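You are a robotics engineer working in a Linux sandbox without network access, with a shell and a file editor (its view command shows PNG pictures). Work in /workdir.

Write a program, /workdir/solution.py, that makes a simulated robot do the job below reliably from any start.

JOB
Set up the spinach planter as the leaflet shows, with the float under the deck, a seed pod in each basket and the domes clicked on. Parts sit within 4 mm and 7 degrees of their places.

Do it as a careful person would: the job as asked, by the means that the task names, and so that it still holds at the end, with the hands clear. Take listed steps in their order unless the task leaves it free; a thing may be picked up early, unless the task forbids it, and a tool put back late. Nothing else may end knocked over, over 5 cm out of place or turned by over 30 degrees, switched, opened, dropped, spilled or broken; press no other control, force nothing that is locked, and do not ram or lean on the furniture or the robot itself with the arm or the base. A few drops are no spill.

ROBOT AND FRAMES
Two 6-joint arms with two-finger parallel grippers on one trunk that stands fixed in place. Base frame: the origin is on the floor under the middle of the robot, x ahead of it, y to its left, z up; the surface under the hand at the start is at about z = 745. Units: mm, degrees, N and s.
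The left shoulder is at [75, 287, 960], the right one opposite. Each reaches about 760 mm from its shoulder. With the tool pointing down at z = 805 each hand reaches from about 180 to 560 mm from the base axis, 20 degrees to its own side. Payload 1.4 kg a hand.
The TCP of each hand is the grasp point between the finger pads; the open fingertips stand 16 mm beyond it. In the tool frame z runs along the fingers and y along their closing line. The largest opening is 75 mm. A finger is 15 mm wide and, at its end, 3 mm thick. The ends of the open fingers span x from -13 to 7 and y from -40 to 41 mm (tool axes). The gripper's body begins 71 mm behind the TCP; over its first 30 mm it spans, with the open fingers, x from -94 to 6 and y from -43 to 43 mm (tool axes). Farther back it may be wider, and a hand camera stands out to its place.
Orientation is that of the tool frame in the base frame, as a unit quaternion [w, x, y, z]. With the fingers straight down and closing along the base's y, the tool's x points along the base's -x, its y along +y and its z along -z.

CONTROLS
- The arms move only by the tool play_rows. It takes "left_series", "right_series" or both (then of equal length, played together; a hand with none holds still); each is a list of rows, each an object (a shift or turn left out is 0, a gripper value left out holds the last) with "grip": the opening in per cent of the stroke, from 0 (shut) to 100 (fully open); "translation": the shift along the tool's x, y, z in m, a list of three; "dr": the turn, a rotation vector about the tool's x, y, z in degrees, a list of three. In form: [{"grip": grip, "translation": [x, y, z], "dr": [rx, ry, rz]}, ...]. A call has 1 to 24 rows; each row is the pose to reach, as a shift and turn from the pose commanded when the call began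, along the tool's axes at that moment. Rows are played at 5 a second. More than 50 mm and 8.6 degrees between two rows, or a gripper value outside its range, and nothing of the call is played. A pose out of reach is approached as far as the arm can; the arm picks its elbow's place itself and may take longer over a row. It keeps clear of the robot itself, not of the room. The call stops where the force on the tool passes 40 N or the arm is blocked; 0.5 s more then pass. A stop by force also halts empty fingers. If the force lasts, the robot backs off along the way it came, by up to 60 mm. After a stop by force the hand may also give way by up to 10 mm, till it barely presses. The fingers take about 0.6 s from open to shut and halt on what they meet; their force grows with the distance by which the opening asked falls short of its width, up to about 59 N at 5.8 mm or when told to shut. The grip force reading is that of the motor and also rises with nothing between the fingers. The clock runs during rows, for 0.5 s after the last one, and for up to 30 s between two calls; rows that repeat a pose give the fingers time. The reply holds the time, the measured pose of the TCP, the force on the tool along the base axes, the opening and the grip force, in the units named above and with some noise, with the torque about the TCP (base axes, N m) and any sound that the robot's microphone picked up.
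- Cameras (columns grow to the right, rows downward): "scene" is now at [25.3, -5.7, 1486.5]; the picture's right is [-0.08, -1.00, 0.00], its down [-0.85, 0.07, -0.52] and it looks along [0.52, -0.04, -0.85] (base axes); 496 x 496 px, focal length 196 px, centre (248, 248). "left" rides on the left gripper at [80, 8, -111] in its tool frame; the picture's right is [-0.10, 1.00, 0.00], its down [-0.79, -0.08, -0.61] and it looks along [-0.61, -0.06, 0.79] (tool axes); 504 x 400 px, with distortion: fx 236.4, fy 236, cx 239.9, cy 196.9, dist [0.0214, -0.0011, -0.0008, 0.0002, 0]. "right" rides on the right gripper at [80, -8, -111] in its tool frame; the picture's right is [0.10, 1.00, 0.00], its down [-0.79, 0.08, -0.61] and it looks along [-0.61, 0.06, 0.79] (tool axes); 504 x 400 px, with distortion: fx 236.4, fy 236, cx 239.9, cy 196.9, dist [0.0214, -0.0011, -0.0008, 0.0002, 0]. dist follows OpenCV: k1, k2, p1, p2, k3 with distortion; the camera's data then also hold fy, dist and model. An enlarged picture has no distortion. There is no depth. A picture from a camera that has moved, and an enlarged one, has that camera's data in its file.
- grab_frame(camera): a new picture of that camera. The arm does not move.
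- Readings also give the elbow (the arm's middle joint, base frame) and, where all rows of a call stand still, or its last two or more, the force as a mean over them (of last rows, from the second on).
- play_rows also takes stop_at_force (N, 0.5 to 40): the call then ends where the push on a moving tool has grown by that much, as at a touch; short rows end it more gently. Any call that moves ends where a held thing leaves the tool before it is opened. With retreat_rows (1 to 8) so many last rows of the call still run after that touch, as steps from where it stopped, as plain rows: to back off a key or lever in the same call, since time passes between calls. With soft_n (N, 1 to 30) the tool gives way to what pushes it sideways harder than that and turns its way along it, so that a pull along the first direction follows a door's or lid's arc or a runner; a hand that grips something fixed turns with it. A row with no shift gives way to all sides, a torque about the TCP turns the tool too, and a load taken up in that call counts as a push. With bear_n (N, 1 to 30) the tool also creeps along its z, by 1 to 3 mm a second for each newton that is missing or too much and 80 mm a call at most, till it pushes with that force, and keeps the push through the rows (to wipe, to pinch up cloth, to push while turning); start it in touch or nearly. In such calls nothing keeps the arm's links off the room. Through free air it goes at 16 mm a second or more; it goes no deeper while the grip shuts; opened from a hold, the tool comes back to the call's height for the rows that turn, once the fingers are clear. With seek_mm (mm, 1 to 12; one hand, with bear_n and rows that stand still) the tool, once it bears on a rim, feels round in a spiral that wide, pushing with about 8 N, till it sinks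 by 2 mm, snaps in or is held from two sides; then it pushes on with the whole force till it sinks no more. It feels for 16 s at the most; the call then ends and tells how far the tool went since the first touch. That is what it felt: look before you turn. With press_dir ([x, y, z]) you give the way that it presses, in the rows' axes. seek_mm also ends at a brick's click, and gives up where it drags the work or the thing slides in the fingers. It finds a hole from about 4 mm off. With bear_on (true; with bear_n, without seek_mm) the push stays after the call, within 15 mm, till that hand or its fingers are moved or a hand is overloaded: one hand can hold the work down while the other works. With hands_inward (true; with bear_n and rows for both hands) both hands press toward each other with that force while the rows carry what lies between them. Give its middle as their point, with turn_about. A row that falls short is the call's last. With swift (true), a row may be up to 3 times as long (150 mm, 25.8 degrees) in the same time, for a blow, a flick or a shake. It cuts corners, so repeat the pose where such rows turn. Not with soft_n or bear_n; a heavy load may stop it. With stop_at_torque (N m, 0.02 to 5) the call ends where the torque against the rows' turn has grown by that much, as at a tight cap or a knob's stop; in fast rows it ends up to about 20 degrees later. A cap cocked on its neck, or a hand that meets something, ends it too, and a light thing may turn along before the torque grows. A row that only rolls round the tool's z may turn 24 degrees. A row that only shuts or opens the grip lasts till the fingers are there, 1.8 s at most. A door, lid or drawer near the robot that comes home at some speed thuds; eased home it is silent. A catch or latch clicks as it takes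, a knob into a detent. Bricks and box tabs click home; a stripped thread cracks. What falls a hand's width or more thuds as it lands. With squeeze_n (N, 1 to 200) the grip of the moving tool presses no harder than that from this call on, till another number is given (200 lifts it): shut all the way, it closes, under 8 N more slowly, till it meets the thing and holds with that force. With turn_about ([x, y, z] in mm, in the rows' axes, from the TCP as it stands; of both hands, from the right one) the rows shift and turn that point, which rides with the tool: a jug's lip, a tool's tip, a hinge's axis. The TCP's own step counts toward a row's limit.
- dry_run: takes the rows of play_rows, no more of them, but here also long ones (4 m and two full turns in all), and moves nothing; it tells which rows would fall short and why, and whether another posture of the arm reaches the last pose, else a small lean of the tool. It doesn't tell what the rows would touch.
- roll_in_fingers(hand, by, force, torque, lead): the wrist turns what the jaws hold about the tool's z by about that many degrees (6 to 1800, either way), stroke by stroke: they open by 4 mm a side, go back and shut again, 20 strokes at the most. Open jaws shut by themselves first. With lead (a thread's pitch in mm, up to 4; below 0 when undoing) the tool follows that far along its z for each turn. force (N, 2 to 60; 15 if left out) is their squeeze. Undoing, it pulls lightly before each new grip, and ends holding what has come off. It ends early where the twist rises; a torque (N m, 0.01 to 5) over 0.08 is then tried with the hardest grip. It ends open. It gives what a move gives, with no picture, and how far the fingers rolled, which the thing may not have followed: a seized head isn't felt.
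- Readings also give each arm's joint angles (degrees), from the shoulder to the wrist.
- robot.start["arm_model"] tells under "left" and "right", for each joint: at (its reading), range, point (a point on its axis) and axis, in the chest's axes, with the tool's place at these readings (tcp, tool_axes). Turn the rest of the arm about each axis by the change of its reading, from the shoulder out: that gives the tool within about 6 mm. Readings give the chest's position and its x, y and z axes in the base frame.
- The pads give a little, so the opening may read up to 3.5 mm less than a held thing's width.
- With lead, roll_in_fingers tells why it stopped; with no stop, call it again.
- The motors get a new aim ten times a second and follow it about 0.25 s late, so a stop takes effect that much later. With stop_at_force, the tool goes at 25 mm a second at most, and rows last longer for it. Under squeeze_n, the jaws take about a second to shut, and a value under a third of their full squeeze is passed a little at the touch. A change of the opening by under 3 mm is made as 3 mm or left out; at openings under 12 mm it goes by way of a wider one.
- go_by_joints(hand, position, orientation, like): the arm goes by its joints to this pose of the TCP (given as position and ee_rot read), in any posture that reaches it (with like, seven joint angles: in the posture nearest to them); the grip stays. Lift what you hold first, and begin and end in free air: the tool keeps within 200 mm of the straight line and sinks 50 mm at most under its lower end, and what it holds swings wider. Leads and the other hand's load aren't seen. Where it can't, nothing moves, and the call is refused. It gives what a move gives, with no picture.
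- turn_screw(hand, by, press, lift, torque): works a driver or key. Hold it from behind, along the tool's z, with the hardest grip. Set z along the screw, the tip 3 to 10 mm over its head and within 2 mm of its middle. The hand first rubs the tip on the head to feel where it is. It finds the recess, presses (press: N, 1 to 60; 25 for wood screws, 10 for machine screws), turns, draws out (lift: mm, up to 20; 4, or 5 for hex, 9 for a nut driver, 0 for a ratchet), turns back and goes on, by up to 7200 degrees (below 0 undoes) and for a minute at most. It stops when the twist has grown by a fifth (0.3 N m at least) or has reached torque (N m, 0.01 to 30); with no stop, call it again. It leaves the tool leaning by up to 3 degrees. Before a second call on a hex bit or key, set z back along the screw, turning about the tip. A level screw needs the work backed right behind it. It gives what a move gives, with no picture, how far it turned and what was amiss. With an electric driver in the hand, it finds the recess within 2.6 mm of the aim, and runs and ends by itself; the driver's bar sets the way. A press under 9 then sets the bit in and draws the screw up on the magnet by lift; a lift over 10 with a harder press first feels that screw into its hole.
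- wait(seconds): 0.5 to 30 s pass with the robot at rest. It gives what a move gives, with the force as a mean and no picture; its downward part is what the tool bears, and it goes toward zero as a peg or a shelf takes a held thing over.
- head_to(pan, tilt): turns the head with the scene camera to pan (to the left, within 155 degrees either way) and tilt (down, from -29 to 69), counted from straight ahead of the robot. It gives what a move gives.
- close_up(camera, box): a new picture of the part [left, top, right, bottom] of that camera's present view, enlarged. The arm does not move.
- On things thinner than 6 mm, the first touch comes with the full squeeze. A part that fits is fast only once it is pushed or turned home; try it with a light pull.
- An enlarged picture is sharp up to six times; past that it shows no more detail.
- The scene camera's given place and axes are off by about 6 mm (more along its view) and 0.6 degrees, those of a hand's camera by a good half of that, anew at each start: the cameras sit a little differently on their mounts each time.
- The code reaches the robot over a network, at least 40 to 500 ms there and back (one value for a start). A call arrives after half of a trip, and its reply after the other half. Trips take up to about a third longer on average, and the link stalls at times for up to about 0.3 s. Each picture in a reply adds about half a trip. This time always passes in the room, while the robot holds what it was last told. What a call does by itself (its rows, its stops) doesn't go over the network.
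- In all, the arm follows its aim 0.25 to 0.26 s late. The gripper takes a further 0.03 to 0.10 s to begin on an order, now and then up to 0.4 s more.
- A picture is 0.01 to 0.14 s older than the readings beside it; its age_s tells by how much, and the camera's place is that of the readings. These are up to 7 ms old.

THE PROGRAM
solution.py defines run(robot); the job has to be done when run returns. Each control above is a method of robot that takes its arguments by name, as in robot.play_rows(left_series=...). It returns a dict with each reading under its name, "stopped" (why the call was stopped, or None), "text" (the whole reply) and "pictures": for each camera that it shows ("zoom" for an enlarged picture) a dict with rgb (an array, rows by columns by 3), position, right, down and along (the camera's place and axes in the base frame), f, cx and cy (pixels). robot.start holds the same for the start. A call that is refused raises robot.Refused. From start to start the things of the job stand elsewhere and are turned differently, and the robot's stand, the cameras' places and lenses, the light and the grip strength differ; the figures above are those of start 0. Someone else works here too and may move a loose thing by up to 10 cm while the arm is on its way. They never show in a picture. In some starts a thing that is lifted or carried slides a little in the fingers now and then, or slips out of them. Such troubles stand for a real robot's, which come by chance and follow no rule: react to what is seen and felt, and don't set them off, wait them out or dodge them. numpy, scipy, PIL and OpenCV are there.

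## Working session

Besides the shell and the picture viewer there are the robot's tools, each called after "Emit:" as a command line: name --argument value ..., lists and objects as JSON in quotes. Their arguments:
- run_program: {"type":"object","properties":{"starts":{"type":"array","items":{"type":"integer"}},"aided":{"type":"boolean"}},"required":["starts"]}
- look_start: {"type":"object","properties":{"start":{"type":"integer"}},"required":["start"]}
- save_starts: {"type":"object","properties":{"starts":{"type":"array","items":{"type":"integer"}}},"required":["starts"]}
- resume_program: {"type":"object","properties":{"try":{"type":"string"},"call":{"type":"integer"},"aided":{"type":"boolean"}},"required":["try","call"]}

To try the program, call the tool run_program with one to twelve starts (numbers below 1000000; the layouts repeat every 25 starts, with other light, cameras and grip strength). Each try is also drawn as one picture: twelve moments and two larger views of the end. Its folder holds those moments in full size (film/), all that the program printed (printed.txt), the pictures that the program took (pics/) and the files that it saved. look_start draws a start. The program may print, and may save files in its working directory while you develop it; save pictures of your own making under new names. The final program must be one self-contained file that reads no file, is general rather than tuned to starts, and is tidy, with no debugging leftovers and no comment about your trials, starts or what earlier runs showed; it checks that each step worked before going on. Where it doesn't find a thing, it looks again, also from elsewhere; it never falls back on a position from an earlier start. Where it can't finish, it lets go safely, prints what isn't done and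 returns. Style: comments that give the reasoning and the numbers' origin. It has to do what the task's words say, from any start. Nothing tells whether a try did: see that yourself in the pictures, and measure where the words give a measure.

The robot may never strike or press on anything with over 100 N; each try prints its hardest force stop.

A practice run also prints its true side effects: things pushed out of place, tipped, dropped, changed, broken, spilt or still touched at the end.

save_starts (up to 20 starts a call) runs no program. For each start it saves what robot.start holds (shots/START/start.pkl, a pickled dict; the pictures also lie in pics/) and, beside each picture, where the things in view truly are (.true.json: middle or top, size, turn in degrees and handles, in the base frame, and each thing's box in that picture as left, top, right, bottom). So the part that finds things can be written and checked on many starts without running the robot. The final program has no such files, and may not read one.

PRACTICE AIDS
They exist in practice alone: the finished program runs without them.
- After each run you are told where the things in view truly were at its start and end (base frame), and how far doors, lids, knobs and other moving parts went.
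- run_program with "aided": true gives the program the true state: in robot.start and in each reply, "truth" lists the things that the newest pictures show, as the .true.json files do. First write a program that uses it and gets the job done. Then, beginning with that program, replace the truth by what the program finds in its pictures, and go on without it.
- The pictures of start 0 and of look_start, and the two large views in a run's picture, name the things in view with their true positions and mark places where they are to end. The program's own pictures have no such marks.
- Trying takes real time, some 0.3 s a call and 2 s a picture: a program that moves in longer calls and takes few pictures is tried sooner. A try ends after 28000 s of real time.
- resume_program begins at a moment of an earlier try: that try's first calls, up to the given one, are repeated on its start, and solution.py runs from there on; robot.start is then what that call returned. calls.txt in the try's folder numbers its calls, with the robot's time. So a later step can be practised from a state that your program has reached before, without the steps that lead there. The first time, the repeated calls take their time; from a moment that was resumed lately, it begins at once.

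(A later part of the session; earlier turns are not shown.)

```bash
cd /workdir && cat src/50_scene.py && for f in common harness t data kept logs base; do echo "#### $f"; cat dev/$f.py; done
```

```text
# ---------------------------------------------------------------------------
# Finding things in pictures
# ---------------------------------------------------------------------------
WORK_LOW, WORK_HIGH = vec(130, -760), vec(800, 760)  # the part of the bench that the hands can reach


def corners(low, high):
    return box(*zip(low, high)).points


def level(T, z):
    return pose((T[0, 3], T[1, 3], z), turn(Z * heading(T[:3, 0])))


def disc(diameter):
    return cv2.getStructuringElement(cv2.MORPH_ELLIPSE, (2 * int(diameter / 2) + 1,) * 2)


def top_view(view, T, low, high, mm):
    """The picture as if seen square on to the x-y plane of T; rows run along x, columns along y."""
    x, y = np.meshgrid(np.arange(low[0], high[0], mm), np.arange(low[1], high[1], mm), indexing="ij")
    return view.colours(view.project(apply(T, np.stack([x, y, 0 * x], -1))))


def find_long_part(view, shape, height, foot, yaws):
    """The best fit of a long, level part anywhere on the bench, by the edges of its top face."""
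    mm = 2.0
    image = logs(top_view(view, pose((foot + height) * Z), WORK_LOW, WORK_HIGH, mm))
    rows = shape.outline(vec(0, 0, 2000))
    rows = rows[abs(rows[:, 2] - height) < 6]
    layers = []
    for tone in np.unique(rows[:, 9:12], axis=0):
        layer = cv2.GaussianBlur(image @ tone.astype(np.float32), (0, 0), 1.0)
        layers.append((rows[(rows[:, 9:12] == tone).all(1)], np.tanh(np.maximum(layer - np.median(layer), 0) / 0.6)))
    found = []
    for yaw in yaws:
        R, score = turn(Z * yaw), 0
        half = (abs(rows[:, :3] @ R.T).max(0)[:2] / mm).astype(int) + 4
        for some, layer in layers:
            mask = np.zeros(2 * half + 1, np.float32)
            for side in (-1, 1):
                at = np.round((some[:, :3] - side * 3.2 * some[:, 6:9]) @ R.T / mm).astype(int)[:, :2] + half
                np.add.at(mask, tuple(at.T), side / len(rows))
            score = score + cv2.matchTemplate(layer.astype(np.float32), mask, cv2.TM_CCORR)
        best = np.unravel_index(score.argmax(), score.shape)
        found.append((score.max(), pose(np.r_[WORK_LOW + (best + half) * mm, foot], R)))
    found.sort(key=lambda f: -f[0])
    fits = [Fit([view], shape, T, spread((20, 20, 8), (0.6, 0.6, 4))) for _, T in found[:3]]
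    return max(fits, key=lambda f: f.count)


def find_holder(view, tank):
    """The best fit of the holder with its two posts, anywhere on the board."""
    kit, found = Group([(HOLDER, np.eye(4))] + [(POST, T) for T in HOLDER.holes]), []
    shifts = np.array([(x, y, 0) for x in range(-200, 200, 3) for y in range(-51, 51, 3)], float)
    for y in range(-400, 401, 100):
        T = tank @ pose((90, y, 0))
        score = scan(view, kit, T, shifts)
        found.append(Fit([view], kit, shifted(T, shifts[score.argmax()]), spread((5, 5, 1), (0.3, 0.3, 2))))
    return max(found, key=lambda f: f.count)


class Board:
    """The board under the tank, whose edges show as thin dark lines, and the bench round it."""

    def __init__(self, views, tank):
        low, high, across, along = vec(-200, -520), vec(250, 520), 0, 0
        for view in views:
            grey = logs(top_view(view, tank, low, high, 1.0)).mean(-1)
            dark = cv2.GaussianBlur(grey, (0, 0), 3.0) - grey
            across = np.maximum(across, np.median(dark[150:430], 0))
            along = np.maximum(along, np.percentile(np.diff(grey[:, 160:880], axis=0), 25, axis=1))
        width = int(2 * BOARD_HALF[1])
        y = low[1] + (across[:-width] + across[width:]).argmax() + BOARD_HALF[1]
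        # The front edge is the last step up from the shaded front face before the tank's own.
        x = low[0] + 100 + along[100:150].argmax() + BOARD_HALF[0]
        self.pose = tank @ pose((x, y, 0))
        self.solids = [box((0, 2000), (-2000, 2000), (0, BENCH_Z)),
                       box(*zip(-BOARD_HALF, BOARD_HALF), (-20, 0)).at(self.pose)]

    def height(self, points):
        inside = (abs(apply(inv(self.pose), points)[..., :2]) < BOARD_HALF).all(-1)
        return np.where(inside, BOARD_Z, BENCH_Z)

    def lay(self, shape, middle, R):
        """The pose of a round part with these axes that touches the ground with its middle over a point."""
        skin = (shape.skin - shape.middle) @ R.T + middle
        return pose(middle + (self.height(skin) - skin[:, 2]).max() * Z - R @ shape.middle, R)

    def rest(self, shape, T):
        """The same, after it has tipped as far as that lowers its weight, as it does at the board's edge."""
        middle, R = apply(T, shape.middle), T[:3, :3]
        for step in (4, 4, 4, 4, 4, 4, 4, 2, 1):
            tips = [R] + [turn(step * self.pose[:3, :3] @ axis) @ R for axis in (X, -X, Y, -Y)]
            R = min(tips, key=lambda R: apply(self.lay(shape, middle, R), shape.middle)[2] - 0.03 * (R is tips[0]))
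        return self.lay(shape, middle, R)

    def flat_under(self, shape, T):
        points = apply(T, shape.skin)
        return np.ptp(self.height(points[points[:, 2] < BOARD_Z + 2, None] + corners((-3, -3, 0), (3, 3, 1)))) == 0


# How each round part can come to rest: the angles of its axis from the vertical.
POSTURES = {BASKET: (0, 180, 75), POD: (0, 180, 84), DOME: (0, 180), FLOAT: (0, 99), POST: (90,)}


class Search:
    """The loose round parts that a view shows on the wood.

    Each pixel's colour, compared with the wood round it, speaks for or against each kind of part.
    Silhouettes in every posture are matched to that; the best are then fitted to the edges.
    """

    def __init__(self, view, board, known):
        self.view, self.board = view, board
        pixels = np.stack(np.meshgrid(np.arange(view.size[0]), np.arange(view.size[1])), -1)
        self.ground = view.on_plane(pixels, BOARD_Z)
        down = view.ray(pixels)[..., 2] < -0.2
        self.mm = view.scale(view.on_plane(view.size * (0.5, 0.4), BOARD_Z + 20))  # pixels per mm
        covered = cv2.dilate(view.silhouette(known + view.fingers), disc(5 * self.mm)) > 0
        rgb = logs(view.smooth)
        features = np.stack([rgb[..., 1], rgb[..., 0] - rgb[..., 1], rgb[..., 1] - rgb[..., 2]], -1)
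        wood = down & ~covered & (features[..., 1] > 0.18) & (features[..., 2] > 0.08)
        usual = np.median(features[wood], 0) if wood.any() else vec(4.7, 0.35, 0.4)
        off = features - usual
        wood &= (abs(off[..., 1]) < 0.17) & ((off[..., 0] > -0.2) | (off[..., 2] > -0.1))
        weight = wood.astype(np.float32) + 1e-3
        blur = (int(70 * self.mm) | 1,) * 2
        local = cv2.blur(np.float32(off * wood[..., None]), blur) / cv2.blur(weight, blur)[..., None]
        bright, red, yellow = np.moveaxis(off - local, -1, 0)
        # Against the wood, in log units: pods and baskets are 0.3 to 0.9 darker and 0.25 less yellow
        # (shadows keep their yellow), domes and white are 0.25 less red, the float's rod 0.7 more.
        dark = np.minimum((-yellow - 0.09) / 0.08, (-bright - 0.12) / 0.15)
        pale = np.minimum((-red - 0.13) / 0.06, (bright + 0.35) / 0.15)
        self.rod = (red - 0.25) / 0.12
        self.evidence = {BASKET: dark, POD: np.minimum(dark, (red + 0.26) / 0.05), DOME: pale, POST: pale,
                         FLOAT: np.maximum(self.rod, np.minimum(pale, bright / 0.1))}
        self.other = ~wood & ~covered & down
        # The bench ends 60 mm before the board, and the floor beyond it is dark too.
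        self.open = ~covered & down & (self.ground[..., 0] > board.pose[0, 3] - BOARD_HALF[0] - 50)

    def all(self, shapes=(FLOAT, BASKET, POD, DOME)):
        """Every part in view as (shape, pose, quality), the plainest first."""
        found = []
        for kinds, size in (((FLOAT,), 3), ((BASKET, POD), 15), ((DOME,), 24), ((POST,), 8)):
            if kinds[0] in shapes:
                seeds = np.float32(self.open * np.clip(self.rod if FLOAT in kinds else self.evidence[kinds[0]], -1, 1))
                seeds = cv2.blur(seeds, (int(size * self.mm) | 1,) * 2)
                seeds *= ((self.ground[..., :2] > WORK_LOW) & (self.ground[..., :2] < WORK_HIGH)).all(-1)
                for _ in range(14):
                    _, top, _, seed = cv2.minMaxLoc(seeds * self.open)
                    if top < 0.45:
                        break
                    best = self.explain(kinds, vec(*seed))
                    cv2.circle(seeds, seed, int(20 * self.mm), 0, -1)
                    if best and best[2] > 0.5:
                        found.append(best)
                        self.open &= cv2.dilate(self.view.silhouette(placed(*best[:2])), disc(3 * self.mm)) == 0
        return found

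    def explain(self, shapes, seed):
        """The shape, pose and quality that best account for the blob at this pixel."""
        matches = []
        for shape in shapes:
            for tilt in POSTURES[shape]:
                yaws = range(0, 360, 12 if shape.height < 90 else 6) if tilt % 180 else (0,)
                tried = [self.match(shape, turn(Z * yaw) @ turn(Y * tilt), seed) for yaw in yaws]
                tried.sort(key=lambda m: -m[0])
                matches += tried[:1] + [m for m in tried if m[2][:3, 2] @ tried[0][2][:3, 2] < 0][:1]
        most = max(m[0] for m in matches)
        fits = [self.refine(shape, T) for gain, shape, T in matches if gain > max(0.55 * most, 0)]
        return max(fits, key=lambda f: f[2], default=None)

    def match(self, shape, R, seed):
        """The place near the seed where a silhouette covers the most evidence, and how much."""
        T = self.stand(shape, R, seed)
        scale = self.view.scale(apply(T, shape.middle))
        pixels = self.view.project(apply(T, shape.skin[::5]))
        corner = np.floor(pixels.min(0)) - 3
        size = np.minimum(np.ceil(pixels.max(0)) + 4 - corner, 400)
        mask = np.float32(self.view.silhouette(placed(shape, T), size, corner))
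        reach = int(0.75 * shape.height * scale)
        window = self.cut(shape, corner - reach, size + 2 * reach)
        gain = cv2.matchTemplate(window, mask, cv2.TM_CCORR)
        # The silhouette has to cover the seed.
        marker = np.zeros_like(window)
        cv2.circle(marker, tuple(int(v) for v in seed - corner + reach), 1, 1.0, -1)
        gain[cv2.matchTemplate(marker, mask, cv2.TM_CCORR) < 0.5] = -1e9
        _, top, _, at = cv2.minMaxLoc(gain)
        return top, shape, self.stand(shape, R, seed + at - reach)

    def cut(self, shape, corner, size):
        """A window of the evidence for a shape; what is hidden or explained counts a little against."""
        evidence = np.float32(np.where(self.open, np.clip(self.evidence[shape], -1, 1), -0.2))
        move = np.float32([[1, 0, -corner[0]], [0, 1, -corner[1]]])
        return cv2.warpAffine(evidence, move, tuple(int(v) for v in size), flags=cv2.INTER_NEAREST, borderValue=-0.2)

    def stand(self, shape, R, pixel):
        """The part on the ground with its middle at this pixel."""
        middle = self.view.on_plane(pixel, BOARD_Z + shape.radius)
        for _ in range(2):
            T = self.board.lay(shape, middle, R)
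            middle = self.view.on_plane(pixel, apply(T, shape.middle)[2])
        return pose(middle - R @ shape.middle, R)

    def refine(self, shape, T):
        """Fit the edges, with the part resting on the ground; the quality is 1 for a perfect match."""
        view = self.view
        for reaches in ((6, 4), (3, 2)):
            resting = self.board.rest(shape, T)
            T = shifted(resting, view.on_plane(view.project(apply(T, shape.middle)), apply(resting, shape.middle)[2])
                        - apply(resting, shape.middle))
            rise, tilt = (1.0, 1.0) if self.board.flat_under(shape, T) else (3.0, 5.0)
            axes = turn(Z * heading(T[:3, 2]))
            prior = spread_about(pose(apply(T, shape.middle), axes), T, (8, 8, rise), (tilt, tilt, 12))
            fit = Fit([view], shape, T, prior, reaches=reaches)
            T = fit.pose
        mask = view.silhouette(placed(shape, T))
        rim = (cv2.dilate(mask, disc(8 * self.mm)) > cv2.dilate(mask, disc(2 * self.mm))) & self.open
        inside = (mask > 0) & self.open
        if inside.sum() < 0.5 * mask.sum() or not rim.any() or not view.within(view.project(apply(T, shape.middle))):
            return shape, T, 0.0
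        evidence = np.clip(self.evidence[shape], -1, 1)
        agreement = (evidence[inside].mean() + 1) / 2 - (evidence[rim] > 0).mean()
        return shape, T, float(fit.support + agreement) / 2 + 0.04 * (T[2, 2] > 0.9)  # most parts stand upright

    def clutter(self):
        """Solids for what is wider than any part, such as the leaflet; they are left out of the search."""
        other = cv2.morphologyEx(np.uint8(self.other & self.open), cv2.MORPH_CLOSE, disc(7 * self.mm))
        wide = cv2.dilate(cv2.erode(other, disc(78 * self.mm)), disc(110 * self.mm)) & other
        count, labels = cv2.connectedComponents(wide)
        solids = []
        for patch in (labels == i for i in range(1, count)):
            points = np.minimum(self.ground[patch][:, :2], WORK_HIGH + 400)
            outline = cv2.approxPolyDP(cv2.convexHull(np.float32(points)), 4, True)[:, 0]
            if patch.sum() > (60 * self.mm) ** 2 and len(outline) > 2 and np.median(self.evidence[BASKET][patch]) < 0:
                # A patch that stretches far away from the camera is something upright.
                top = 350 if np.ptp(points[:, 0]) > 260 else 40
                solids.append(Solid([(x, y, BENCH_Z + z) for x, y in outline for z in (0, top)]))
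                self.open &= ~patch
        return solids


class Head:
    """The scene camera. It stays put, and the tank fixes its true pose."""

    def __init__(self, robot):
        self.robot, self.correction = robot, np.eye(4)
        robot.head_to(pan=0, tilt=58)
        robot.wait(seconds=0.5)
        self.whole = View(robot.grab_frame(camera="scene")["pictures"]["scene"])

    def look(self, points, margin=4):
        view = take(self.robot, "scene", self.whole, points, margin)
        view.pose = self.correction @ view.given
        return view

    def anchor(self, seen, truth):
        self.correction = truth @ inv(seen) @ self.correction
        self.whole.pose = self.correction @ self.whole.given
#### common
PARK={h:vec(85*SIDE[h],10,80,70,0,0) for h in HANDS}
BODY=np.array([(x,y,z) for x in(-94,6) for y in(-60,60) for z in(-71,-110)]+[(0,40,16),(0,-40,16),(100,0,-100),(70,0,-90),(100,0,-130)])
def setup(robot,hands=HANDS):
    arms={h:Arm(robot,h) for h in HANDS}
    for h,a in arms.items(): a.play(a.paced([a.aim,PARK[h]],45))
    head=Head(robot)
    v=head.look(corners((250,-380,757),(650,330,830)))
    f=find_long_part(v,TANK,70,757,range(-12,13,3)); d=find_long_part(v,DECK,16,767,range(-12,13,3))
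    v=head.look(apply(f.pose,corners((-50,-185,0),(240,185,70))))
    f=Fit([v],TANK,f.pose,spread((20,20,8),(0.6,0.6,4))); tank=level(f.pose,757); head.anchor(f.pose,tank); v.pose=head.correction@v.given
    v.blockers=[s.at(tank) for s in TANK.solids]
    d=Fit([v],DECK,level(d.pose,767),spread((20,20,.5),(.1,.1,4)),reaches=(10,6,4,2.5,2)); deck=d.pose
    print('tank',tank[:3,3],heading(tank[:3,0]),f.support,'deck',(inv(tank)@deck)[:3,3],rotvec(inv(tank)@deck),d.support)
    both=Group([(TANK,np.eye(4)),(DECK,inv(tank)@deck)])
    def safe(T):
        P=apply(T,BODY)
        return P[:,2].min()>860 and all(p[2]>990 or p[0]<tank[0,3]+150 for p in P) and P[:,0].max()<tank[0,3]+230
    for h in hands:
        a=arms[h]; cands=[]
        mid=apply(tank,(40,0,50))
        for yaw in (-100,-50,0,50,100):
          for tx in (-30,0,30):
            for ty in (-40,-20,0,20):
              for dist in (260,340):
                base=heading(mid-BASE[h]); R=turn(Z*base)@turn(vec(tx,ty,0))@tool_axes(yaw)
                T=pose(mid-R@(vec(80,0,-111)+dist*unit(vec(-0.25,0,1))),R); q=inverse(h,T)
                if slack(q)>3 and safe(T):
                    J=a.sensitivity(q,a.camera(q),tank)[0]; cands.append((q,J/vec(.6,.6,.6,.15,.15,.15)[:,None]))
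        a.play(a.paced([a.aim,inverse(h,pose(vec(330,SIDE[h]*150,1060),tool_axes(-SIDE[h]*30,25)))],45))
        for k in range(7):
            ok=sorted(cands,key=lambda c:-np.linalg.slogdet(np.eye(6)+c[1]@a.covariance@c[1].T)[1]+0.004*abs(c[0]-a.q).max())
            for q,J in ok:
                path=a.paced([a.aim,q],45)
                if all(safe(forward(h,p)) for p in path): break
            a.play(path+[q]); v=a.look(); C=a.doubt(v.angles,tank)
            starts=[tank]
            if k<3:
                starts=sorted([slide(v,both,pose(v.eye+R@(tank[:3,3]-v.eye),R@tank[:3,:3]),36,2) for R in [turn(v.pose[:3,2]*r) for r in range(-6,7,2)]],key=lambda b:-b[1]); starts=[s[0] for s in starts[:3]]
            f=max((Fit([v],both,tank,np.linalg.inv(4*C),start=s,reaches=(8,6,4,2.5,2,2)) for s in starts),key=lambda f:f.count)
            print(h,k,len(cands),q.round(),f.count,round(f.support,2),gap(tank,f.pose),np.sqrt(np.diag(C)))
            if f.support>0.7: a.learn(v,f,tank)
        print(a.errors); print(np.sqrt(np.diag(a.covariance)))
        a.play(a.paced([a.aim,inverse(h,pose(vec(330,SIDE[h]*150,1060),tool_axes(-SIDE[h]*30,25))),PARK[h]],45))
    return arms,head,tank,deck
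#### harness

# ---- development only: log every call for replay ----
import pickle as _pk, traceback as _tb
np.set_printoptions(precision=2, suppress=True, linewidth=200)
def _pack(r):
    r = dict(r)
    r['pictures'] = {c: dict(p, rgb=cv2.imencode('.png', p['rgb'], [cv2.IMWRITE_PNG_COMPRESSION, 1])[1]) for c, p in r.get('pictures', {}).items()}
    return r
class _Logged:
    def __init__(s, robot):
        s._r = robot; s.start = robot.start; s.Refused = robot.Refused
        s._f = open('log.pkl', 'wb'); _pk.dump(('start', {}, _pack(robot.start)), s._f); s.n = 0; s.truth = robot.start.get('truth')
    def __getattr__(s, name):
        f = getattr(s._r, name)
        def call(**k):
            s.n += 1
            try: r = f(**k)
            except s.Refused as e:
                _pk.dump((name, k, {'refused': str(e)}), s._f); s._f.flush(); raise
            _pk.dump((name, k, _pack(r)), s._f); s._f.flush()
            s.truth = r.get('truth', s.truth)
            return r
        return call
_run = run
def run(robot):
    import builtins
    out = open('out.txt', 'w'); R = _Logged(robot); lines = []
    def _print(*a):
        t = ' '.join(str(x) for x in a); lines.append(t); out.write('[%d] %s\n' % (R.n, t)); out.flush()
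    globals()['print'] = _print
    try: _run(R)
    except Exception: _print(_tb.format_exc()[-600:])
    builtins.print(lines[-1][-700:] if lines else '')
#### t
exec(open('/workdir/dev/data.py').read())
import time
ims=[];Q=[]
for s in (27,53,79,106,134,161):
    K=kept(f'009_start{s}'); tank=K[0]['tank']; W=[k['v'] for k in K if k['tag']=='wide']; TT=truths(K,s%25)
    B=Board(W,tank); bar=find_long_part(W[1],BAR,38,757,range(-6,7,3)).pose; h=tank@pose((200,-285,0))
    known=placed(TANK,tank)+placed(DECK,K[0]['deck'])+placed(BAR,bar)+placed(HOLDER,h)+sum((placed(POST,h@T) for T in HOLDER.holes),[])
    for i,k in enumerate(K):
        if k['tag'] not in('wide','near'): continue
        v=k['v']; v.blockers=known; t0=time.time(); S=Search(v,B,known+(C if i>2 else [])); C=(C if i else [])+(S.clutter() if i<3 else []); F=S.all(); dt=time.time()-t0
        hit=set()
        for sh,T,q in F:
            c=apply(T,(0,0,sh.height/2)); t=min(TT,key=lambda t:norm(t['at']-c)); tilt=angle(T[:3,2],Z); hit.add(id(t))
            bad=NAMES.get(t['name'])!=sh.name or norm(t['at']-c)>5 or abs(tilt-t['tilt'])>8
            if bad and not (sh is DOME and norm(t['at']-c)>40 and q>0.72) and not (norm(t['at']-c)<8 and abs(tilt-t['tilt'])<10): print(s,i,sh.name,'q',round(q,2),'err',(c-t['at']).round(),'tilt',round(tilt),t['tilt'],t['name'],v.project(c).round())
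            elif not bad: Q.append((sh.name,k['tag'],q))
        for t in TT:
            if NAMES.get(t['name'],'post')!='post' and id(t) not in hit and v.within(v.project(t['at']),30): print(s,i,'MISSED',t['name'],t['tilt'],v.project(t['at']).round())
        if i in (0,2) and s in (27,106,161):
            im=draw(v,[(a,b) for a,b,c in F],1); im[~S.open]//=2; ims.append(im)
for n in ('basket','pod','dome','float'):
    for tag in ('wide','near'): print(n,tag,np.percentile([q for a,b,q in Q if (a,b)==(n,tag)],[0,10,50]))
montage(ims,3,'a.png')
#### data
exec(open('/workdir/dev/kept.py').read().split("if __name__")[0])
NAMES={'net basket':'basket','spinach seed pod':'pod','grow dome':'dome','water float':'float','lamp post':'post'}
def truths(K,layout):
    out={}
    for k in K:
        for t in k['truth'] or []: out[(t['name'],tuple(np.round(t['centre'])))]=t
    import json,glob
    for f in glob.glob(f'/workdir/shots/{layout}/pics/*.true.json'):
        d=json.load(open(f))
        for t in (d if isinstance(d,list) else d.get('things',d)): out[(t['name'],tuple(np.round(t['centre'])))]=t
    out=list(out.values())
    d=[t for t in out if t['name']=='planter deck'][0]
    true_tank=pose(vec(d['centre'][0]-100,d['centre'][1],757))
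    M=K[0]['tank']@inv(true_tank)
    return [dict(t,at=apply(M,t['centre'])) for t in out]
#### kept
exec(open('/workdir/dev/base.py').read())
def kept(run):
    L=load(run); K=pickle.load(open(find(run).replace('log.pkl','keep.pkl'),'rb'))
    for k in K: k['v']=View(L[k['n']][2]['pictures']['zoom']); k['v'].pose=k['pose']
    return K
if __name__=='__main__':
  K=kept('008_start5');K2=kept('008_start7')
  print([k['tag'] if isinstance(k['tag'],str) else (k['tag']['name'],k['tag']['tilt']) for k in K+K2[15:]])
  montage([k['v'].rgb for k in K if isinstance(k['tag'],str)][:16],4,'a.png',400)
  montage([k['v'].rgb for k in K+K2 if not isinstance(k['tag'],str)],5,'b.png',320)
#### logs
import pickle,cv2,glob,numpy as np
def find(run):
    f=glob.glob(f'/workdir/runs/{run}*/**/log.pkl',recursive=True); assert len(f)>=1,run; return sorted(f)[0]
def load(run,decode=True):
    out=[]
    with open(find(run),'rb') as f:
        while True:
            try: e=pickle.load(f)
            except Exception: break
            if decode:
                for p in e[2].get('pictures',{}).values(): p['rgb']=cv2.imdecode(p['rgb'],1)
            out.append(e)
    return out
def montage(ims,n,out,size=None):
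    if size: ims=[cv2.resize(i,(size,int(size*i.shape[0]/i.shape[1])),interpolation=cv2.INTER_AREA if size<i.shape[1] else cv2.INTER_CUBIC) for i in ims]
    h=max(i.shape[0] for i in ims);w=max(i.shape[1] for i in ims)
    W=np.zeros((h*((len(ims)+n-1)//n),w*min(n,len(ims)),3),np.uint8)
    for k,i in enumerate(ims): W[h*(k//n):h*(k//n)+i.shape[0],w*(k%n):w*(k%n)+i.shape[1]]=i
    cv2.imwrite('/workdir/pics/'+out,W[:,:,::-1])
#### base
import sys,glob; sys.path.insert(0,'/workdir/dev')
from logs import *
for _f in sorted(glob.glob('/workdir/src/*.py')): exec(compile(open(_f).read(),_f,'exec'))
np.set_printoptions(precision=2,suppress=True,linewidth=200)
def rectify(v,origin,a,b,na,nb,s,grid=10):
    # picture of the plane origin + i*a + j*b ; s px per mm; centred
    J,I=np.mgrid[0:int(nb*s),0:int(na*s)]
    P=origin+((I/s-na/2)[...,None])*a+((J/s-nb/2)[...,None])*b
    uv=v.project(P).astype(np.float32)
    im=cv2.remap(v.rgb,uv[...,0],uv[...,1],cv2.INTER_CUBIC)
    for k in range(-int(na/2/grid),int(na/2/grid)+1):
        x=int(round((k*grid+na/2)*s)); cv2.line(im,(x,0),(x,8),(0,255,255),1)
        if k%2==0: cv2.putText(im,str(k*grid),(x-10,20),0,0.35,(0,255,255))
    for k in range(-int(nb/2/grid),int(nb/2/grid)+1):
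        y=int(round((k*grid+nb/2)*s)); cv2.line(im,(0,y),(8,y),(0,255,255),1); cv2.putText(im,str(k*grid),(10,y+4),0,0.35,(0,255,255))
    return im
def draw(v,items,scale=2,crop=None,found=True):
    im=cv2.resize(v.rgb,None,fx=scale,fy=scale,interpolation=cv2.INTER_CUBIC)
    allp=[]
    for shape,T in items:
        t=Trace(v,shape,T)
        if len(t.points)==0: continue
        off,f=t.search(2)
        for p,o,k in zip(t.pixels,off,f):
            c=(0,255,255) if k and abs(o)<1 else (255,0,255)
            cv2.circle(im,tuple(np.round(((p+0.5)*scale-0.5)*8).astype(int).tolist()),8,c,-1,cv2.LINE_AA,3)
        allp.append(t.pixels)
    if crop and allp:
        c=(np.vstack(allp).min(0)+np.vstack(allp).max(0))/2*scale
        im=cv2.getRectSubPix(im,(crop,crop),(float(round(c[0])),float(round(c[1]))))
    return im
```

View /workdir/start0/pics/000_scene.png

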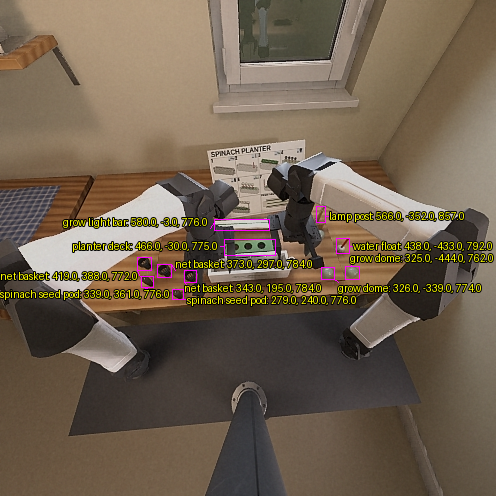

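```bash
cd /workdir && time python3 dev/t.py 2>&1 | tail -60; cat dev/exp_press.py dev/exp_fine.py; cat runs/011_start0/*/out.txt 2>/dev/null | tail -60 || true; ls runs/011_start0 pics
```

```text
27 6 pod q 0.72 err [300. 475. -31.] tilt 84 0 spinach seed pod [ 4. 21.]
53 1 dome q 0.56 err [213. -40.  -0.] tilt 0 180 grow dome [485.  68.]
53 1 dome q 0.53 err [180. -38.  -0.] tilt 0 180 grow dome [488.  82.]
53 4 basket q 0.88 err [10.  4. -7.] tilt 90 0 net basket [190. 142.]
79 0 basket q 0.74 err [-3. -2.  4.] tilt 87 75 net basket [407. 253.]
79 2 dome q 0.52 err [ 239. -220.   -6.] tilt 1 18 grow dome [325. 133.]
79 4 basket q 0.68 err [-3. -0.  5.] tilt 95 75 net basket [152. 438.]
79 6 MISSED net basket 75 [442. 435.]
79 9 dome q 0.91 err [-3.  5.  9.] tilt 22 25 grow dome [254. 347.]
79 10 dome q 0.96 err [-4.  5.  7.] tilt 12 18 grow dome [318. 402.]
106 0 dome q 0.55 err [107.  81. -14.] tilt 1 0 grow light bar [486. 124.]
106 0 MISSED net basket 76 [365. 132.]
106 1 dome q 0.62 err [205. -88.  -6.] tilt 0 18 grow dome [487.  81.]
106 1 MISSED water float 0 [381. 270.]
106 2 dome q 0.56 err [ 166. -223.   -6.] tilt 0 18 grow dome [219. 110.]
106 2 MISSED water float 0 [ 46. 267.]
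106 4 MISSED net basket 76 [ 69. 134.]
106 6 MISSED net basket 76 [369. 146.]
106 7 dome q 0.95 err [-5.  3. 12.] tilt 17 18 grow dome [257. 288.]
134 6 pod q 0.55 err [12.  9.  0.] tilt 179 0 spinach seed pod [486. 328.]
161 9 dome q 0.96 err [-5.  7. 10.] tilt 1 0 grow dome [170. 197.]
basket wide [0.7  0.82 0.86]
basket near [0.6  0.76 0.86]
pod wide [0.76 0.8  0.89]
pod near [0.81 0.9  0.95]
dome wide [0.61 0.78 0.89]
dome near [0.69 0.76 0.84]
float wide [0.76 0.76 0.84]
float near [0.75 0.77 0.82]
def run(robot):
    arms,head,tank,deck=setup(robot)
    L,R=arms['left'],arms['right']
    def go(a,T,speed=45,**k):
        return a.play(a.paced([a.aim,a.solve(T)],speed),**k)
    def rep(a,tag,ref):
        r=a.reply; h=a.hand
        print(tag,'pos',a.tool[:3,3]-ref[:3,3],'aim-q',a.aim-a.q,'F',r[h+'_force'],'T',r[h+'_wrist_torque'],r['stopped'])
    L.play(L.paced([L.aim,inverse('left',pose(vec(330,150,1060),tool_axes(-30,25)))],45),grip=0)
    T=pose(apply(deck,(0,23,16+18)),tool_axes(-35,28))
    go(L,shifted(T,Z*90)); go(L,shifted(T,Z*10),20); rep(L,'above',T)
    for d in (0,3,6,10,15,20,30,40,20,10,0,-10):
        q=L.solve(shifted(T,-Z*d)); s=L.play([(L.aim+q)/2]+[q]*3); rep(L,f'deep {d}',T)
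        if s: break
    q=L.solve(shifted(T,Z*5)); L.play([q]*3)
    r=robot.play_rows(left_series=[{}]*10,bear_n=15,press_dir=(forward('left',L.aim)[:3,:3].T@-Z).tolist()); L.read(r); rep(L,'bear',T); print(r['text'][:200].replace('\n',' | '))
    r=robot.play_rows(left_series=[{}]*2); L.read(r); rep(L,'after',T)
    r=robot.play_rows(left_series=[{"translation":[0,0,-0.02]}]*3); L.read(r); rep(L,'up20',T)
    U=forward('left',L.solve(shifted(T,Z*90))); w=Rotation.from_matrix(U[:3,:3]).as_quat()
    r=robot.go_by_joints(hand='left',position=U[:3,3].tolist(),orientation=[w[3],w[0],w[1],w[2]]); L.read(r); L.aim=inverse('left',U); rep(L,'joints',T)
    # push the tank from inside
    T=pose(apply(tank,(0,40,70+17-10)),tool_axes(-35,28))
    go(L,shifted(T,Z*60)); go(L,T,15)
    for d in (20,26,32,40,50,0):
        q=L.solve(shifted(T,-X*d)); s=L.play([(L.aim+q)/2]+[q]*3); rep(L,f'side {d}',T)
    go(L,shifted(T,Z*100),20)
    # the hands face each other
    A=pose((400,0,1030),np.column_stack([unit(vec(1,0,-1)),np.cross(-Y,unit(vec(1,0,-1))),-Y]))
    B=pose((400,0,1030),np.column_stack([unit(vec(-1,0,-1)),np.cross(Y,unit(vec(-1,0,-1))),Y]))
    print(L.solve(A),R.solve(B))
    R.play(R.paced([R.aim,inverse('right',pose(vec(330,-200,1060),tool_axes(30,25)))],45),grip=60)
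    go(L,shifted(A,Y*60),grip=60); go(R,shifted(B,-Y*60)); go(L,A,20); rep(L,'A',A)
    for d in (40,30,20,10,0):
        go(R,shifted(B,-Y*d),15); rep(R,f'B {d}',B)
    head.look(corners((300,-200,950),(500,200,1100)))
    go(R,shifted(B,-Y*80),15)
    print('done')
def run(robot):
    a=Arm(robot,'right'); rng=np.random.default_rng(0)
    T0=pose((380,-60,900),tool_axes(20,20))
    a.play(a.paced([a.aim,inverse('right',shifted(T0,Z*100)),inverse('right',T0)],45))
    def err(goal): 
        g=gap(forward('right',a.q),forward('right',goal)); return g
    for trial in range(7):
        goal=inverse('right',nudged(T0,np.r_[rng.normal(0,[20,4,2,1][trial%4],3),rng.normal(0,[3,1,.3,.2][trial%4],3)]))
        way=np.sign(goal-a.q); u=goal+FRICTION*way
        a.play(a.paced([a.aim,u],10)); out=[norm(err(goal)[:3])]; print('  e',goal-a.q)
        for it in range(4):
            e=goal-a.q; u=a.aim.copy()
            for j in range(6):
                if abs(e[j])>0.07:
                    if np.sign(e[j])==way[j]: u[j]+=e[j]
                    else: way[j]=np.sign(e[j]); u[j]=goal[j]+0.8*FRICTION[j]*way[j]
            a.play([u]); out.append(norm(err(goal)[:3])); print('  e',goal-a.q) if trial<3 else None
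        print('LEAD',np.array(out),err(goal))
    for amp,per in ((1.6,2),(1.6,4),(2.5,2),(2.5,4)):
      for trial in range(3):
        goal=inverse('right',nudged(T0,np.r_[rng.normal(0,8,3),rng.normal(0,1,3)]))
        a.play(a.paced([a.aim,goal],20)); e0=norm(err(goal)[:3])
        n=20
        a.play([goal+FRICTION*(0.8+(amp-0.8)*(1-k/n))*(1 if (k//(per//2))%2 else -1) for k in range(n)]+[goal]); 
        print('DITHER',amp,per,round(e0,1),round(norm(err(goal)[:3]),1),goal-a.q)
pics:
a.png
b.png
c.png

runs/011_start0:
calls.txt
film
film.png
log.pkl
out.txt
pics
printed.txt
solution.py
real	0m47.136s
user	0m47.120s
sys	0m0.259s
```

View /workdir/pics/a.png

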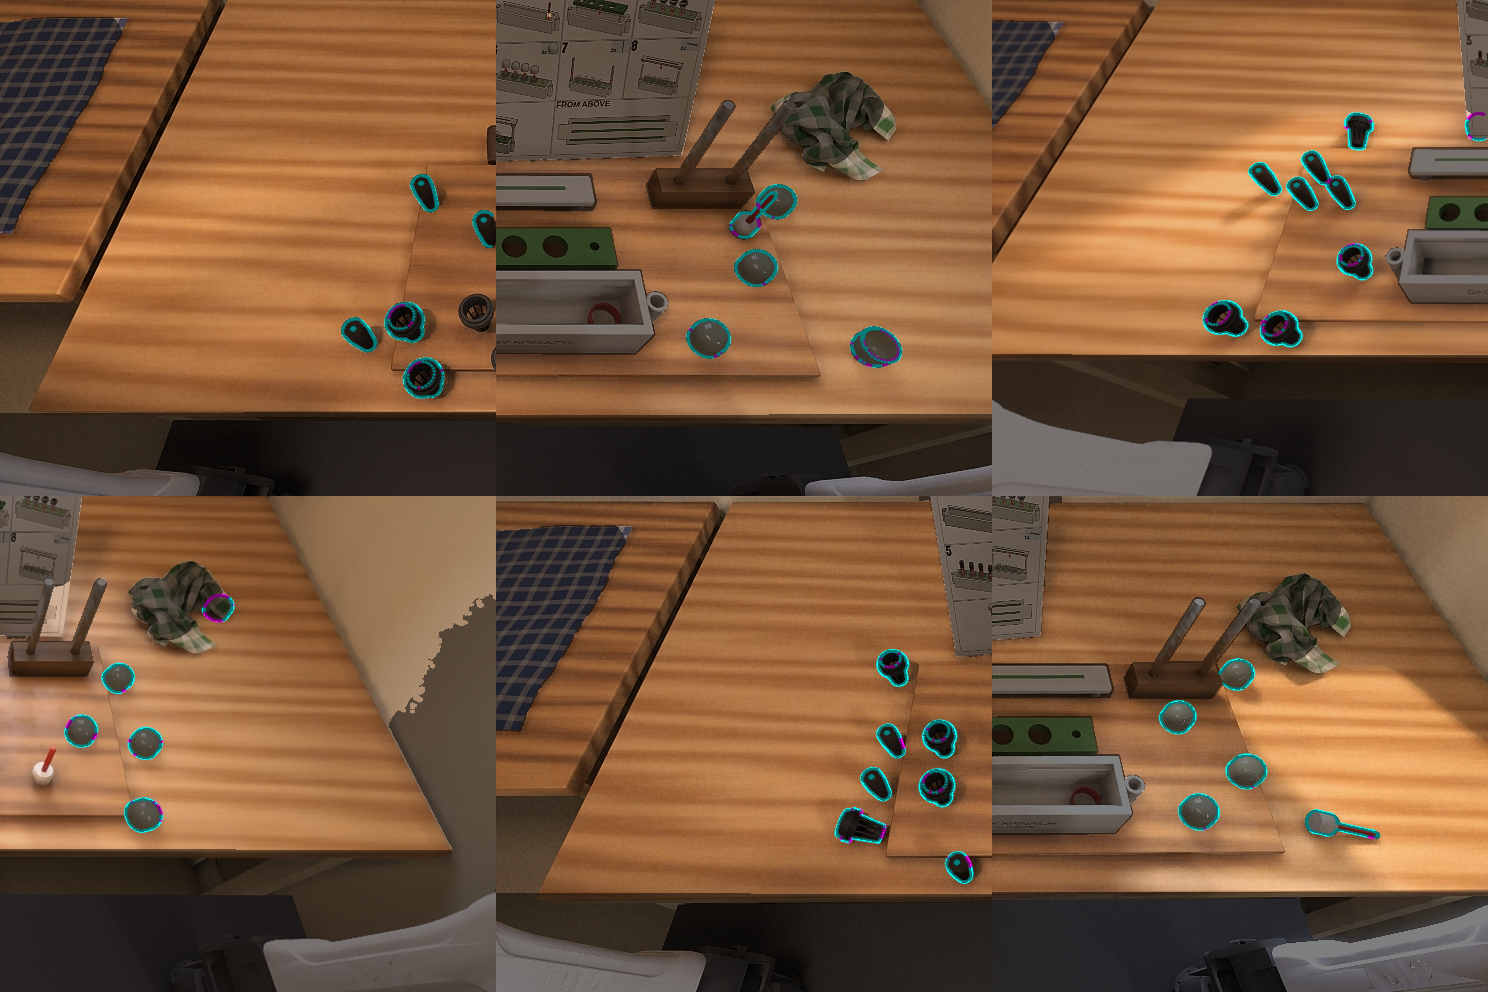

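```bash
cd /workdir && cat runs/011_start0/out.txt | cut -c1-260 | tail -42; cat runs/007_start10/out.txt | cut -c1-200 | tail -40; cat dev/exp_survey.py
```

```text
[23] [0.27 0.28 0.22 0.23 0.05 0.38 1.03 1.07 1.55 0.15 0.15 0.26 0.45 0.87 0.92 0.07 0.07 0.34 0.01 0.01 0.1  0.22]
[28] right 0 52 [37. 20. 89. 51. -0. -0.] 334 0.92 [-6.7  10.26  0.68  1.4   2.36 -1.08] [24.06 20.12  8.9   2.57  2.84  2.99]
[30] right 1 52 [  16.   -6.  142.   12.  -40. -109.] 323 0.79 [-0.51 -1.19 -0.89 -0.2   0.01 -0.21] [6.51 5.82 3.6  0.62 0.67 0.34]
[32] right 2 52 [ 73.  25.  86.  71.  36. -63.] 404 0.9 [-0.79 -0.1   0.06  0.09  0.01  0.07] [2.02 3.88 1.73 0.39 0.45 0.19]
[35] right 3 52 [ -9.   8. 123.  41. -50.  57.] 305 0.91 [ 0.14 -1.17 -1.08 -0.02  0.1   0.18] [1.25 0.99 1.23 0.26 0.28 0.18]
[37] right 4 52 [ 73.  -5. 125.  41.  47.  77.] 247 0.86 [ 1.19 -0.16  0.6  -0.13 -0.01 -0.03] [0.79 0.91 1.01 0.25 0.19 0.15]
[39] right 5 52 [29. 36. 64. 80. -0. 92.] 256 0.82 [-0.61  0.23 -0.15 -0.01  0.   -0.01] [0.71 0.62 0.74 0.15 0.16 0.09]
[41] right 6 52 [ -9.   8. 123.  41. -50.  57.] 302 0.9 [ 0.03 -0.6  -0.32  0.03 -0.02  0.09] [0.55 0.54 0.6  0.14 0.15 0.1 ]
[41] [-0.05  0.36  0.63 -1.32  1.51 -1.79 -5.08  0.4   2.61 -0.22 -0.98 -0.02  2.5  -0.89 -1.45  0.08 -0.13 -0.01  0.03  0.01  0.33  0.45]
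[41] [0.27 0.25 0.19 0.21 0.05 0.37 0.87 0.93 1.47 0.13 0.15 0.26 0.42 0.86 0.92 0.07 0.07 0.34 0.01 0.01 0.1  0.22]
[46] above pos [ 3.3   0.58 19.67] aim-q [-0.19  1.    0.27 -0.44 -0.25 -0.23] F [0.2, -0.5, 1.6] T [0.07, 0.06, -0.04] None
[47] deep 0 pos [3.02 0.87 7.75] aim-q [-0.18  0.77  0.31 -0.5  -0.21 -0.23] F [0.0, -0.1, 1.2] T [0.02, 0.04, 0.0] None
[48] deep 3 pos [3.12 0.59 4.55] aim-q [-0.16  0.71  0.37 -0.5  -0.2  -0.21] F [0.2, -0.9, 0.9] T [0.0, 0.06, -0.01] None
[49] deep 6 pos [3.71 0.21 1.98] aim-q [-0.15  0.69  0.48 -0.49 -0.17 -0.21] F [0.6, 0.4, 0.2] T [0.02, 0.03, 0.01] None
[50] deep 10 pos [ 3.07  0.57 -0.73] aim-q [-0.17  0.91  0.43 -0.76 -0.21 -0.22] F [0.5, 0.9, 2.9] T [0.0, 0.06, -0.02] None
[51] deep 15 pos [ 5.2  -1.19 -0.62] aim-q [-0.21  1.32  0.74 -0.85 -0.25 -0.18] F [0.7, 0.5, 3.1] T [0.04, 0.09, 0.02] None
[52] deep 20 pos [ 7.   -1.95 -0.93] aim-q [-0.17  1.75  0.97 -1.05 -0.1  -0.21] F [-0.9, 0.4, 4.8] T [-0.03, 0.08, 0.02] None
[53] deep 30 pos [11.72 -5.74 -1.52] aim-q [-0.2   2.67  1.03 -0.4  -0.19 -0.21] F [-1.2, 0.9, 7.3] T [0.03, 0.02, -0.01] None
[54] deep 40 pos [17.88 -9.94 -2.07] aim-q [-0.22  3.45  1.23  0.47 -0.07 -0.18] F [-1.9, 2.4, 9.2] T [0.02, 0.04, 0.02] None
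[55] deep 20 pos [ 18.05 -10.08  -1.08] aim-q [-0.21  1.2   0.63  3.31 -0.07 -0.17] F [-0.2, -0.6, 3.7] T [-0.07, -0.09, 0.03] None
[56] deep 10 pos [15.4  -8.21 -0.74] aim-q [-0.17  0.28  0.28  3.72 -0.09 -0.17] F [1.6, -0.5, 1.6] T [-0.05, -0.07, -0.01] None
[57] deep 0 pos [ 8.12 -2.8  -0.26] aim-q [-0.16 -0.3  -0.19  2.54 -0.1  -0.23] F [0.5, 0.0, -0.8] T [-0.03, -0.04, -0.02] None
[58] deep -10 pos [-0.57  3.51  0.22] aim-q [-0.18 -0.89 -0.58  0.8  -0.12 -0.17] F [-1.0, 0.7, -1.3] T [-0.02, -0.07, 0.02] None
[60] bear pos [ 4.66 -0.53 -1.71] aim-q [-0.13 -0.67 -0.83  2.67 -0.1  -0.12] F [-3.2, 2.4, 12.7] T [0.03, 0.11, -0.02] None
[60] clock: 122.6 | left_position: [474.1, -5.1, 793.7] | left_ee_rot: [0.216, 0.301, 0.926, -0.072] | left_force: [-3.2, 2.4, 12.7] | left_mean force: [-1.68, 1.58, 8.17] | left_wrist_torque: [0.03, 0.11, -0.02] | le
[61] after pos [ 4.72 -0.58 -1.71] aim-q [-0.13 -0.68 -0.8   2.66 -0.11 -0.13] F [-3.8, 2.4, 12.8] T [0.03, 0.09, -0.03] None
[62] up20 pos [ 4.06 -0.26 -1.1 ] aim-q [-0.16  0.5  -3.35  5.42 -0.15 -0.14] F [2.1, 0.1, 4.9] T [-0.05, 0.06, -0.03] None
[63] joints pos [ 1.02  1.88 84.03] aim-q [-0.15 -0.39 -0.63  0.78  0.03 -0.18] F [0.4, 0.2, 0.8] T [-0.03, -0.07, -0.01] None
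[66] side 20 pos [-21.01   3.14  -5.94] aim-q [-0.42 -0.84  0.06 -0.34 -0.73 -0.37] F [2.2, -1.7, -0.8] T [0.01, 0.06, -0.04] None
[67] side 26 pos [-24.4    2.52  -2.66] aim-q [-0.31 -0.55  0.31 -0.33 -0.21 -0.31] F [2.7, -1.6, -0.1] T [-0.01, 0.07, 0.01] None
[68] side 32 pos [-26.83   1.1   -1.23] aim-q [-0.55 -0.59  0.47  0.29  0.29 -0.61] F [3.5, -0.7, -0.6] T [-0.01, 0.02, -0.03] None
[69] side 40 pos [-29.06  -0.41   0.62] aim-q [-0.81 -0.81  0.97  0.87  0.88 -0.74] F [4.2, -1.2, 1.3] T [0.03, 0.0, -0.02] None
[70] side 50 pos [-33.7   -2.53   4.53] aim-q [-1.   -0.54  1.11  1.78  1.36 -0.97] F [4.2, -0.8, 0.2] T [0.01, 0.02, -0.03] None
[71] side 0 pos [-1.75 -0.3   1.09] aim-q [ 0.21  0.55 -0.7   0.52  0.53  0.29] F [-2.7, 2.1, 0.3] T [-0.01, -0.09, 0.06] None
[72] [-21.8   12.88 130.26 -50.75  68.3   45.82] [ 19.45  22.69 116.53 -50.3  -72.11  48.41]
[76] A pos [-2.32  3.56 -0.52] aim-q [-0.27  0.47 -0.88  0.66 -0.4   0.73] F [-0.7, 1.5, -0.7] T [-0.04, 0.03, -0.03] None
[77] B 40 pos [ -2.46 -43.33   1.24] aim-q [ 0.26  0.49 -0.91  1.41  0.37 -0.86] F [-3.3, -0.3, -0.7] T [-0.01, -0.03, 0.02] None
[78] B 30 pos [ -1.94 -33.64   1.88] aim-q [ 0.34  0.67 -0.78  0.74  0.34 -0.39] F [-1.5, -0.9, 0.5] T [0.03, -0.05, 0.08] None
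[79] B 20 pos [ -1.33 -23.29   1.77] aim-q [ 0.27  0.48 -0.74  1.18  0.22 -0.78] F [-3.5, -0.6, 0.0] T [-0.03, -0.04, 0.05] None
[80] B 10 pos [ -2.1  -13.85   2.12] aim-q [ 0.31  0.7  -0.87  0.88  0.34 -0.65] F [-1.4, -1.1, -0.1] T [-0.01, -0.01, 0.05] None
[81] B 0 pos [-1.51 -3.6   1.58] aim-q [ 0.29  0.43 -0.71  1.05  0.42 -0.82] F [-3.6, -1.6, 0.8] T [0.0, -0.01, -0.01] None
[83] done
def run(robot):
    first = robot.start["left_position"]
    arms,head,tank,deck=setup(robot,("left",))
    keep=[]
    def note(v,tag,**k): keep.append(dict(tag=tag,n=robot.n,pose=v.pose,truth=robot.truth,tank=tank,deck=deck,**k))
    for y0,y1 in ((180,740),(-280,280),(-740,-180)):
        note(head.look(corners((180,y0,745),(720,y1,800))),'wide')
    for y0,y1 in ((100,330),(300,530),(-420,-190),(-630,-400)):
        for x0,x1 in ((220,440),(430,680)):
            note(head.look(corners((x0,y0,745),(x1,y1,800))),'near')
    L=arms['left']
    L.play(L.paced([L.aim,inverse('left',pose(vec(330,150,1060),tool_axes(-30,25)))],45))
    p=vec(300,-20,1150); s=unit(p-head.whole.eye)
    z=unit(vec(0.3,-1,0)); z=unit(z-s*(z@s))
    for roll,op in ((0,75),(90,75),(180,75),(-90,75),(0,10),(180,10)):
        R=turn(z*roll)@np.column_stack([-s,np.cross(z,-s),z])
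        q=L.solve(pose(p,R))
        if slack(q)<0: print('no',roll,q); continue
        L.play(L.paced([L.aim,q],45)+[q]*3,grip=op)
        note(head.look(apply(L.tool,corners((-100,-70,-240),(100,70,16)))),'hand',tool=L.tool,opening=L.opening,angles=L.angles)
        note(head.look(apply(L.tool,corners((-60,-50,-80),(20,50,16)))),'tips',tool=L.tool,opening=L.opening,angles=L.angles)
    _pk.dump(keep,open('keep.pkl','wb'))
    print('done')cat: runs/007_start10/out.txt: No such file or directory
```

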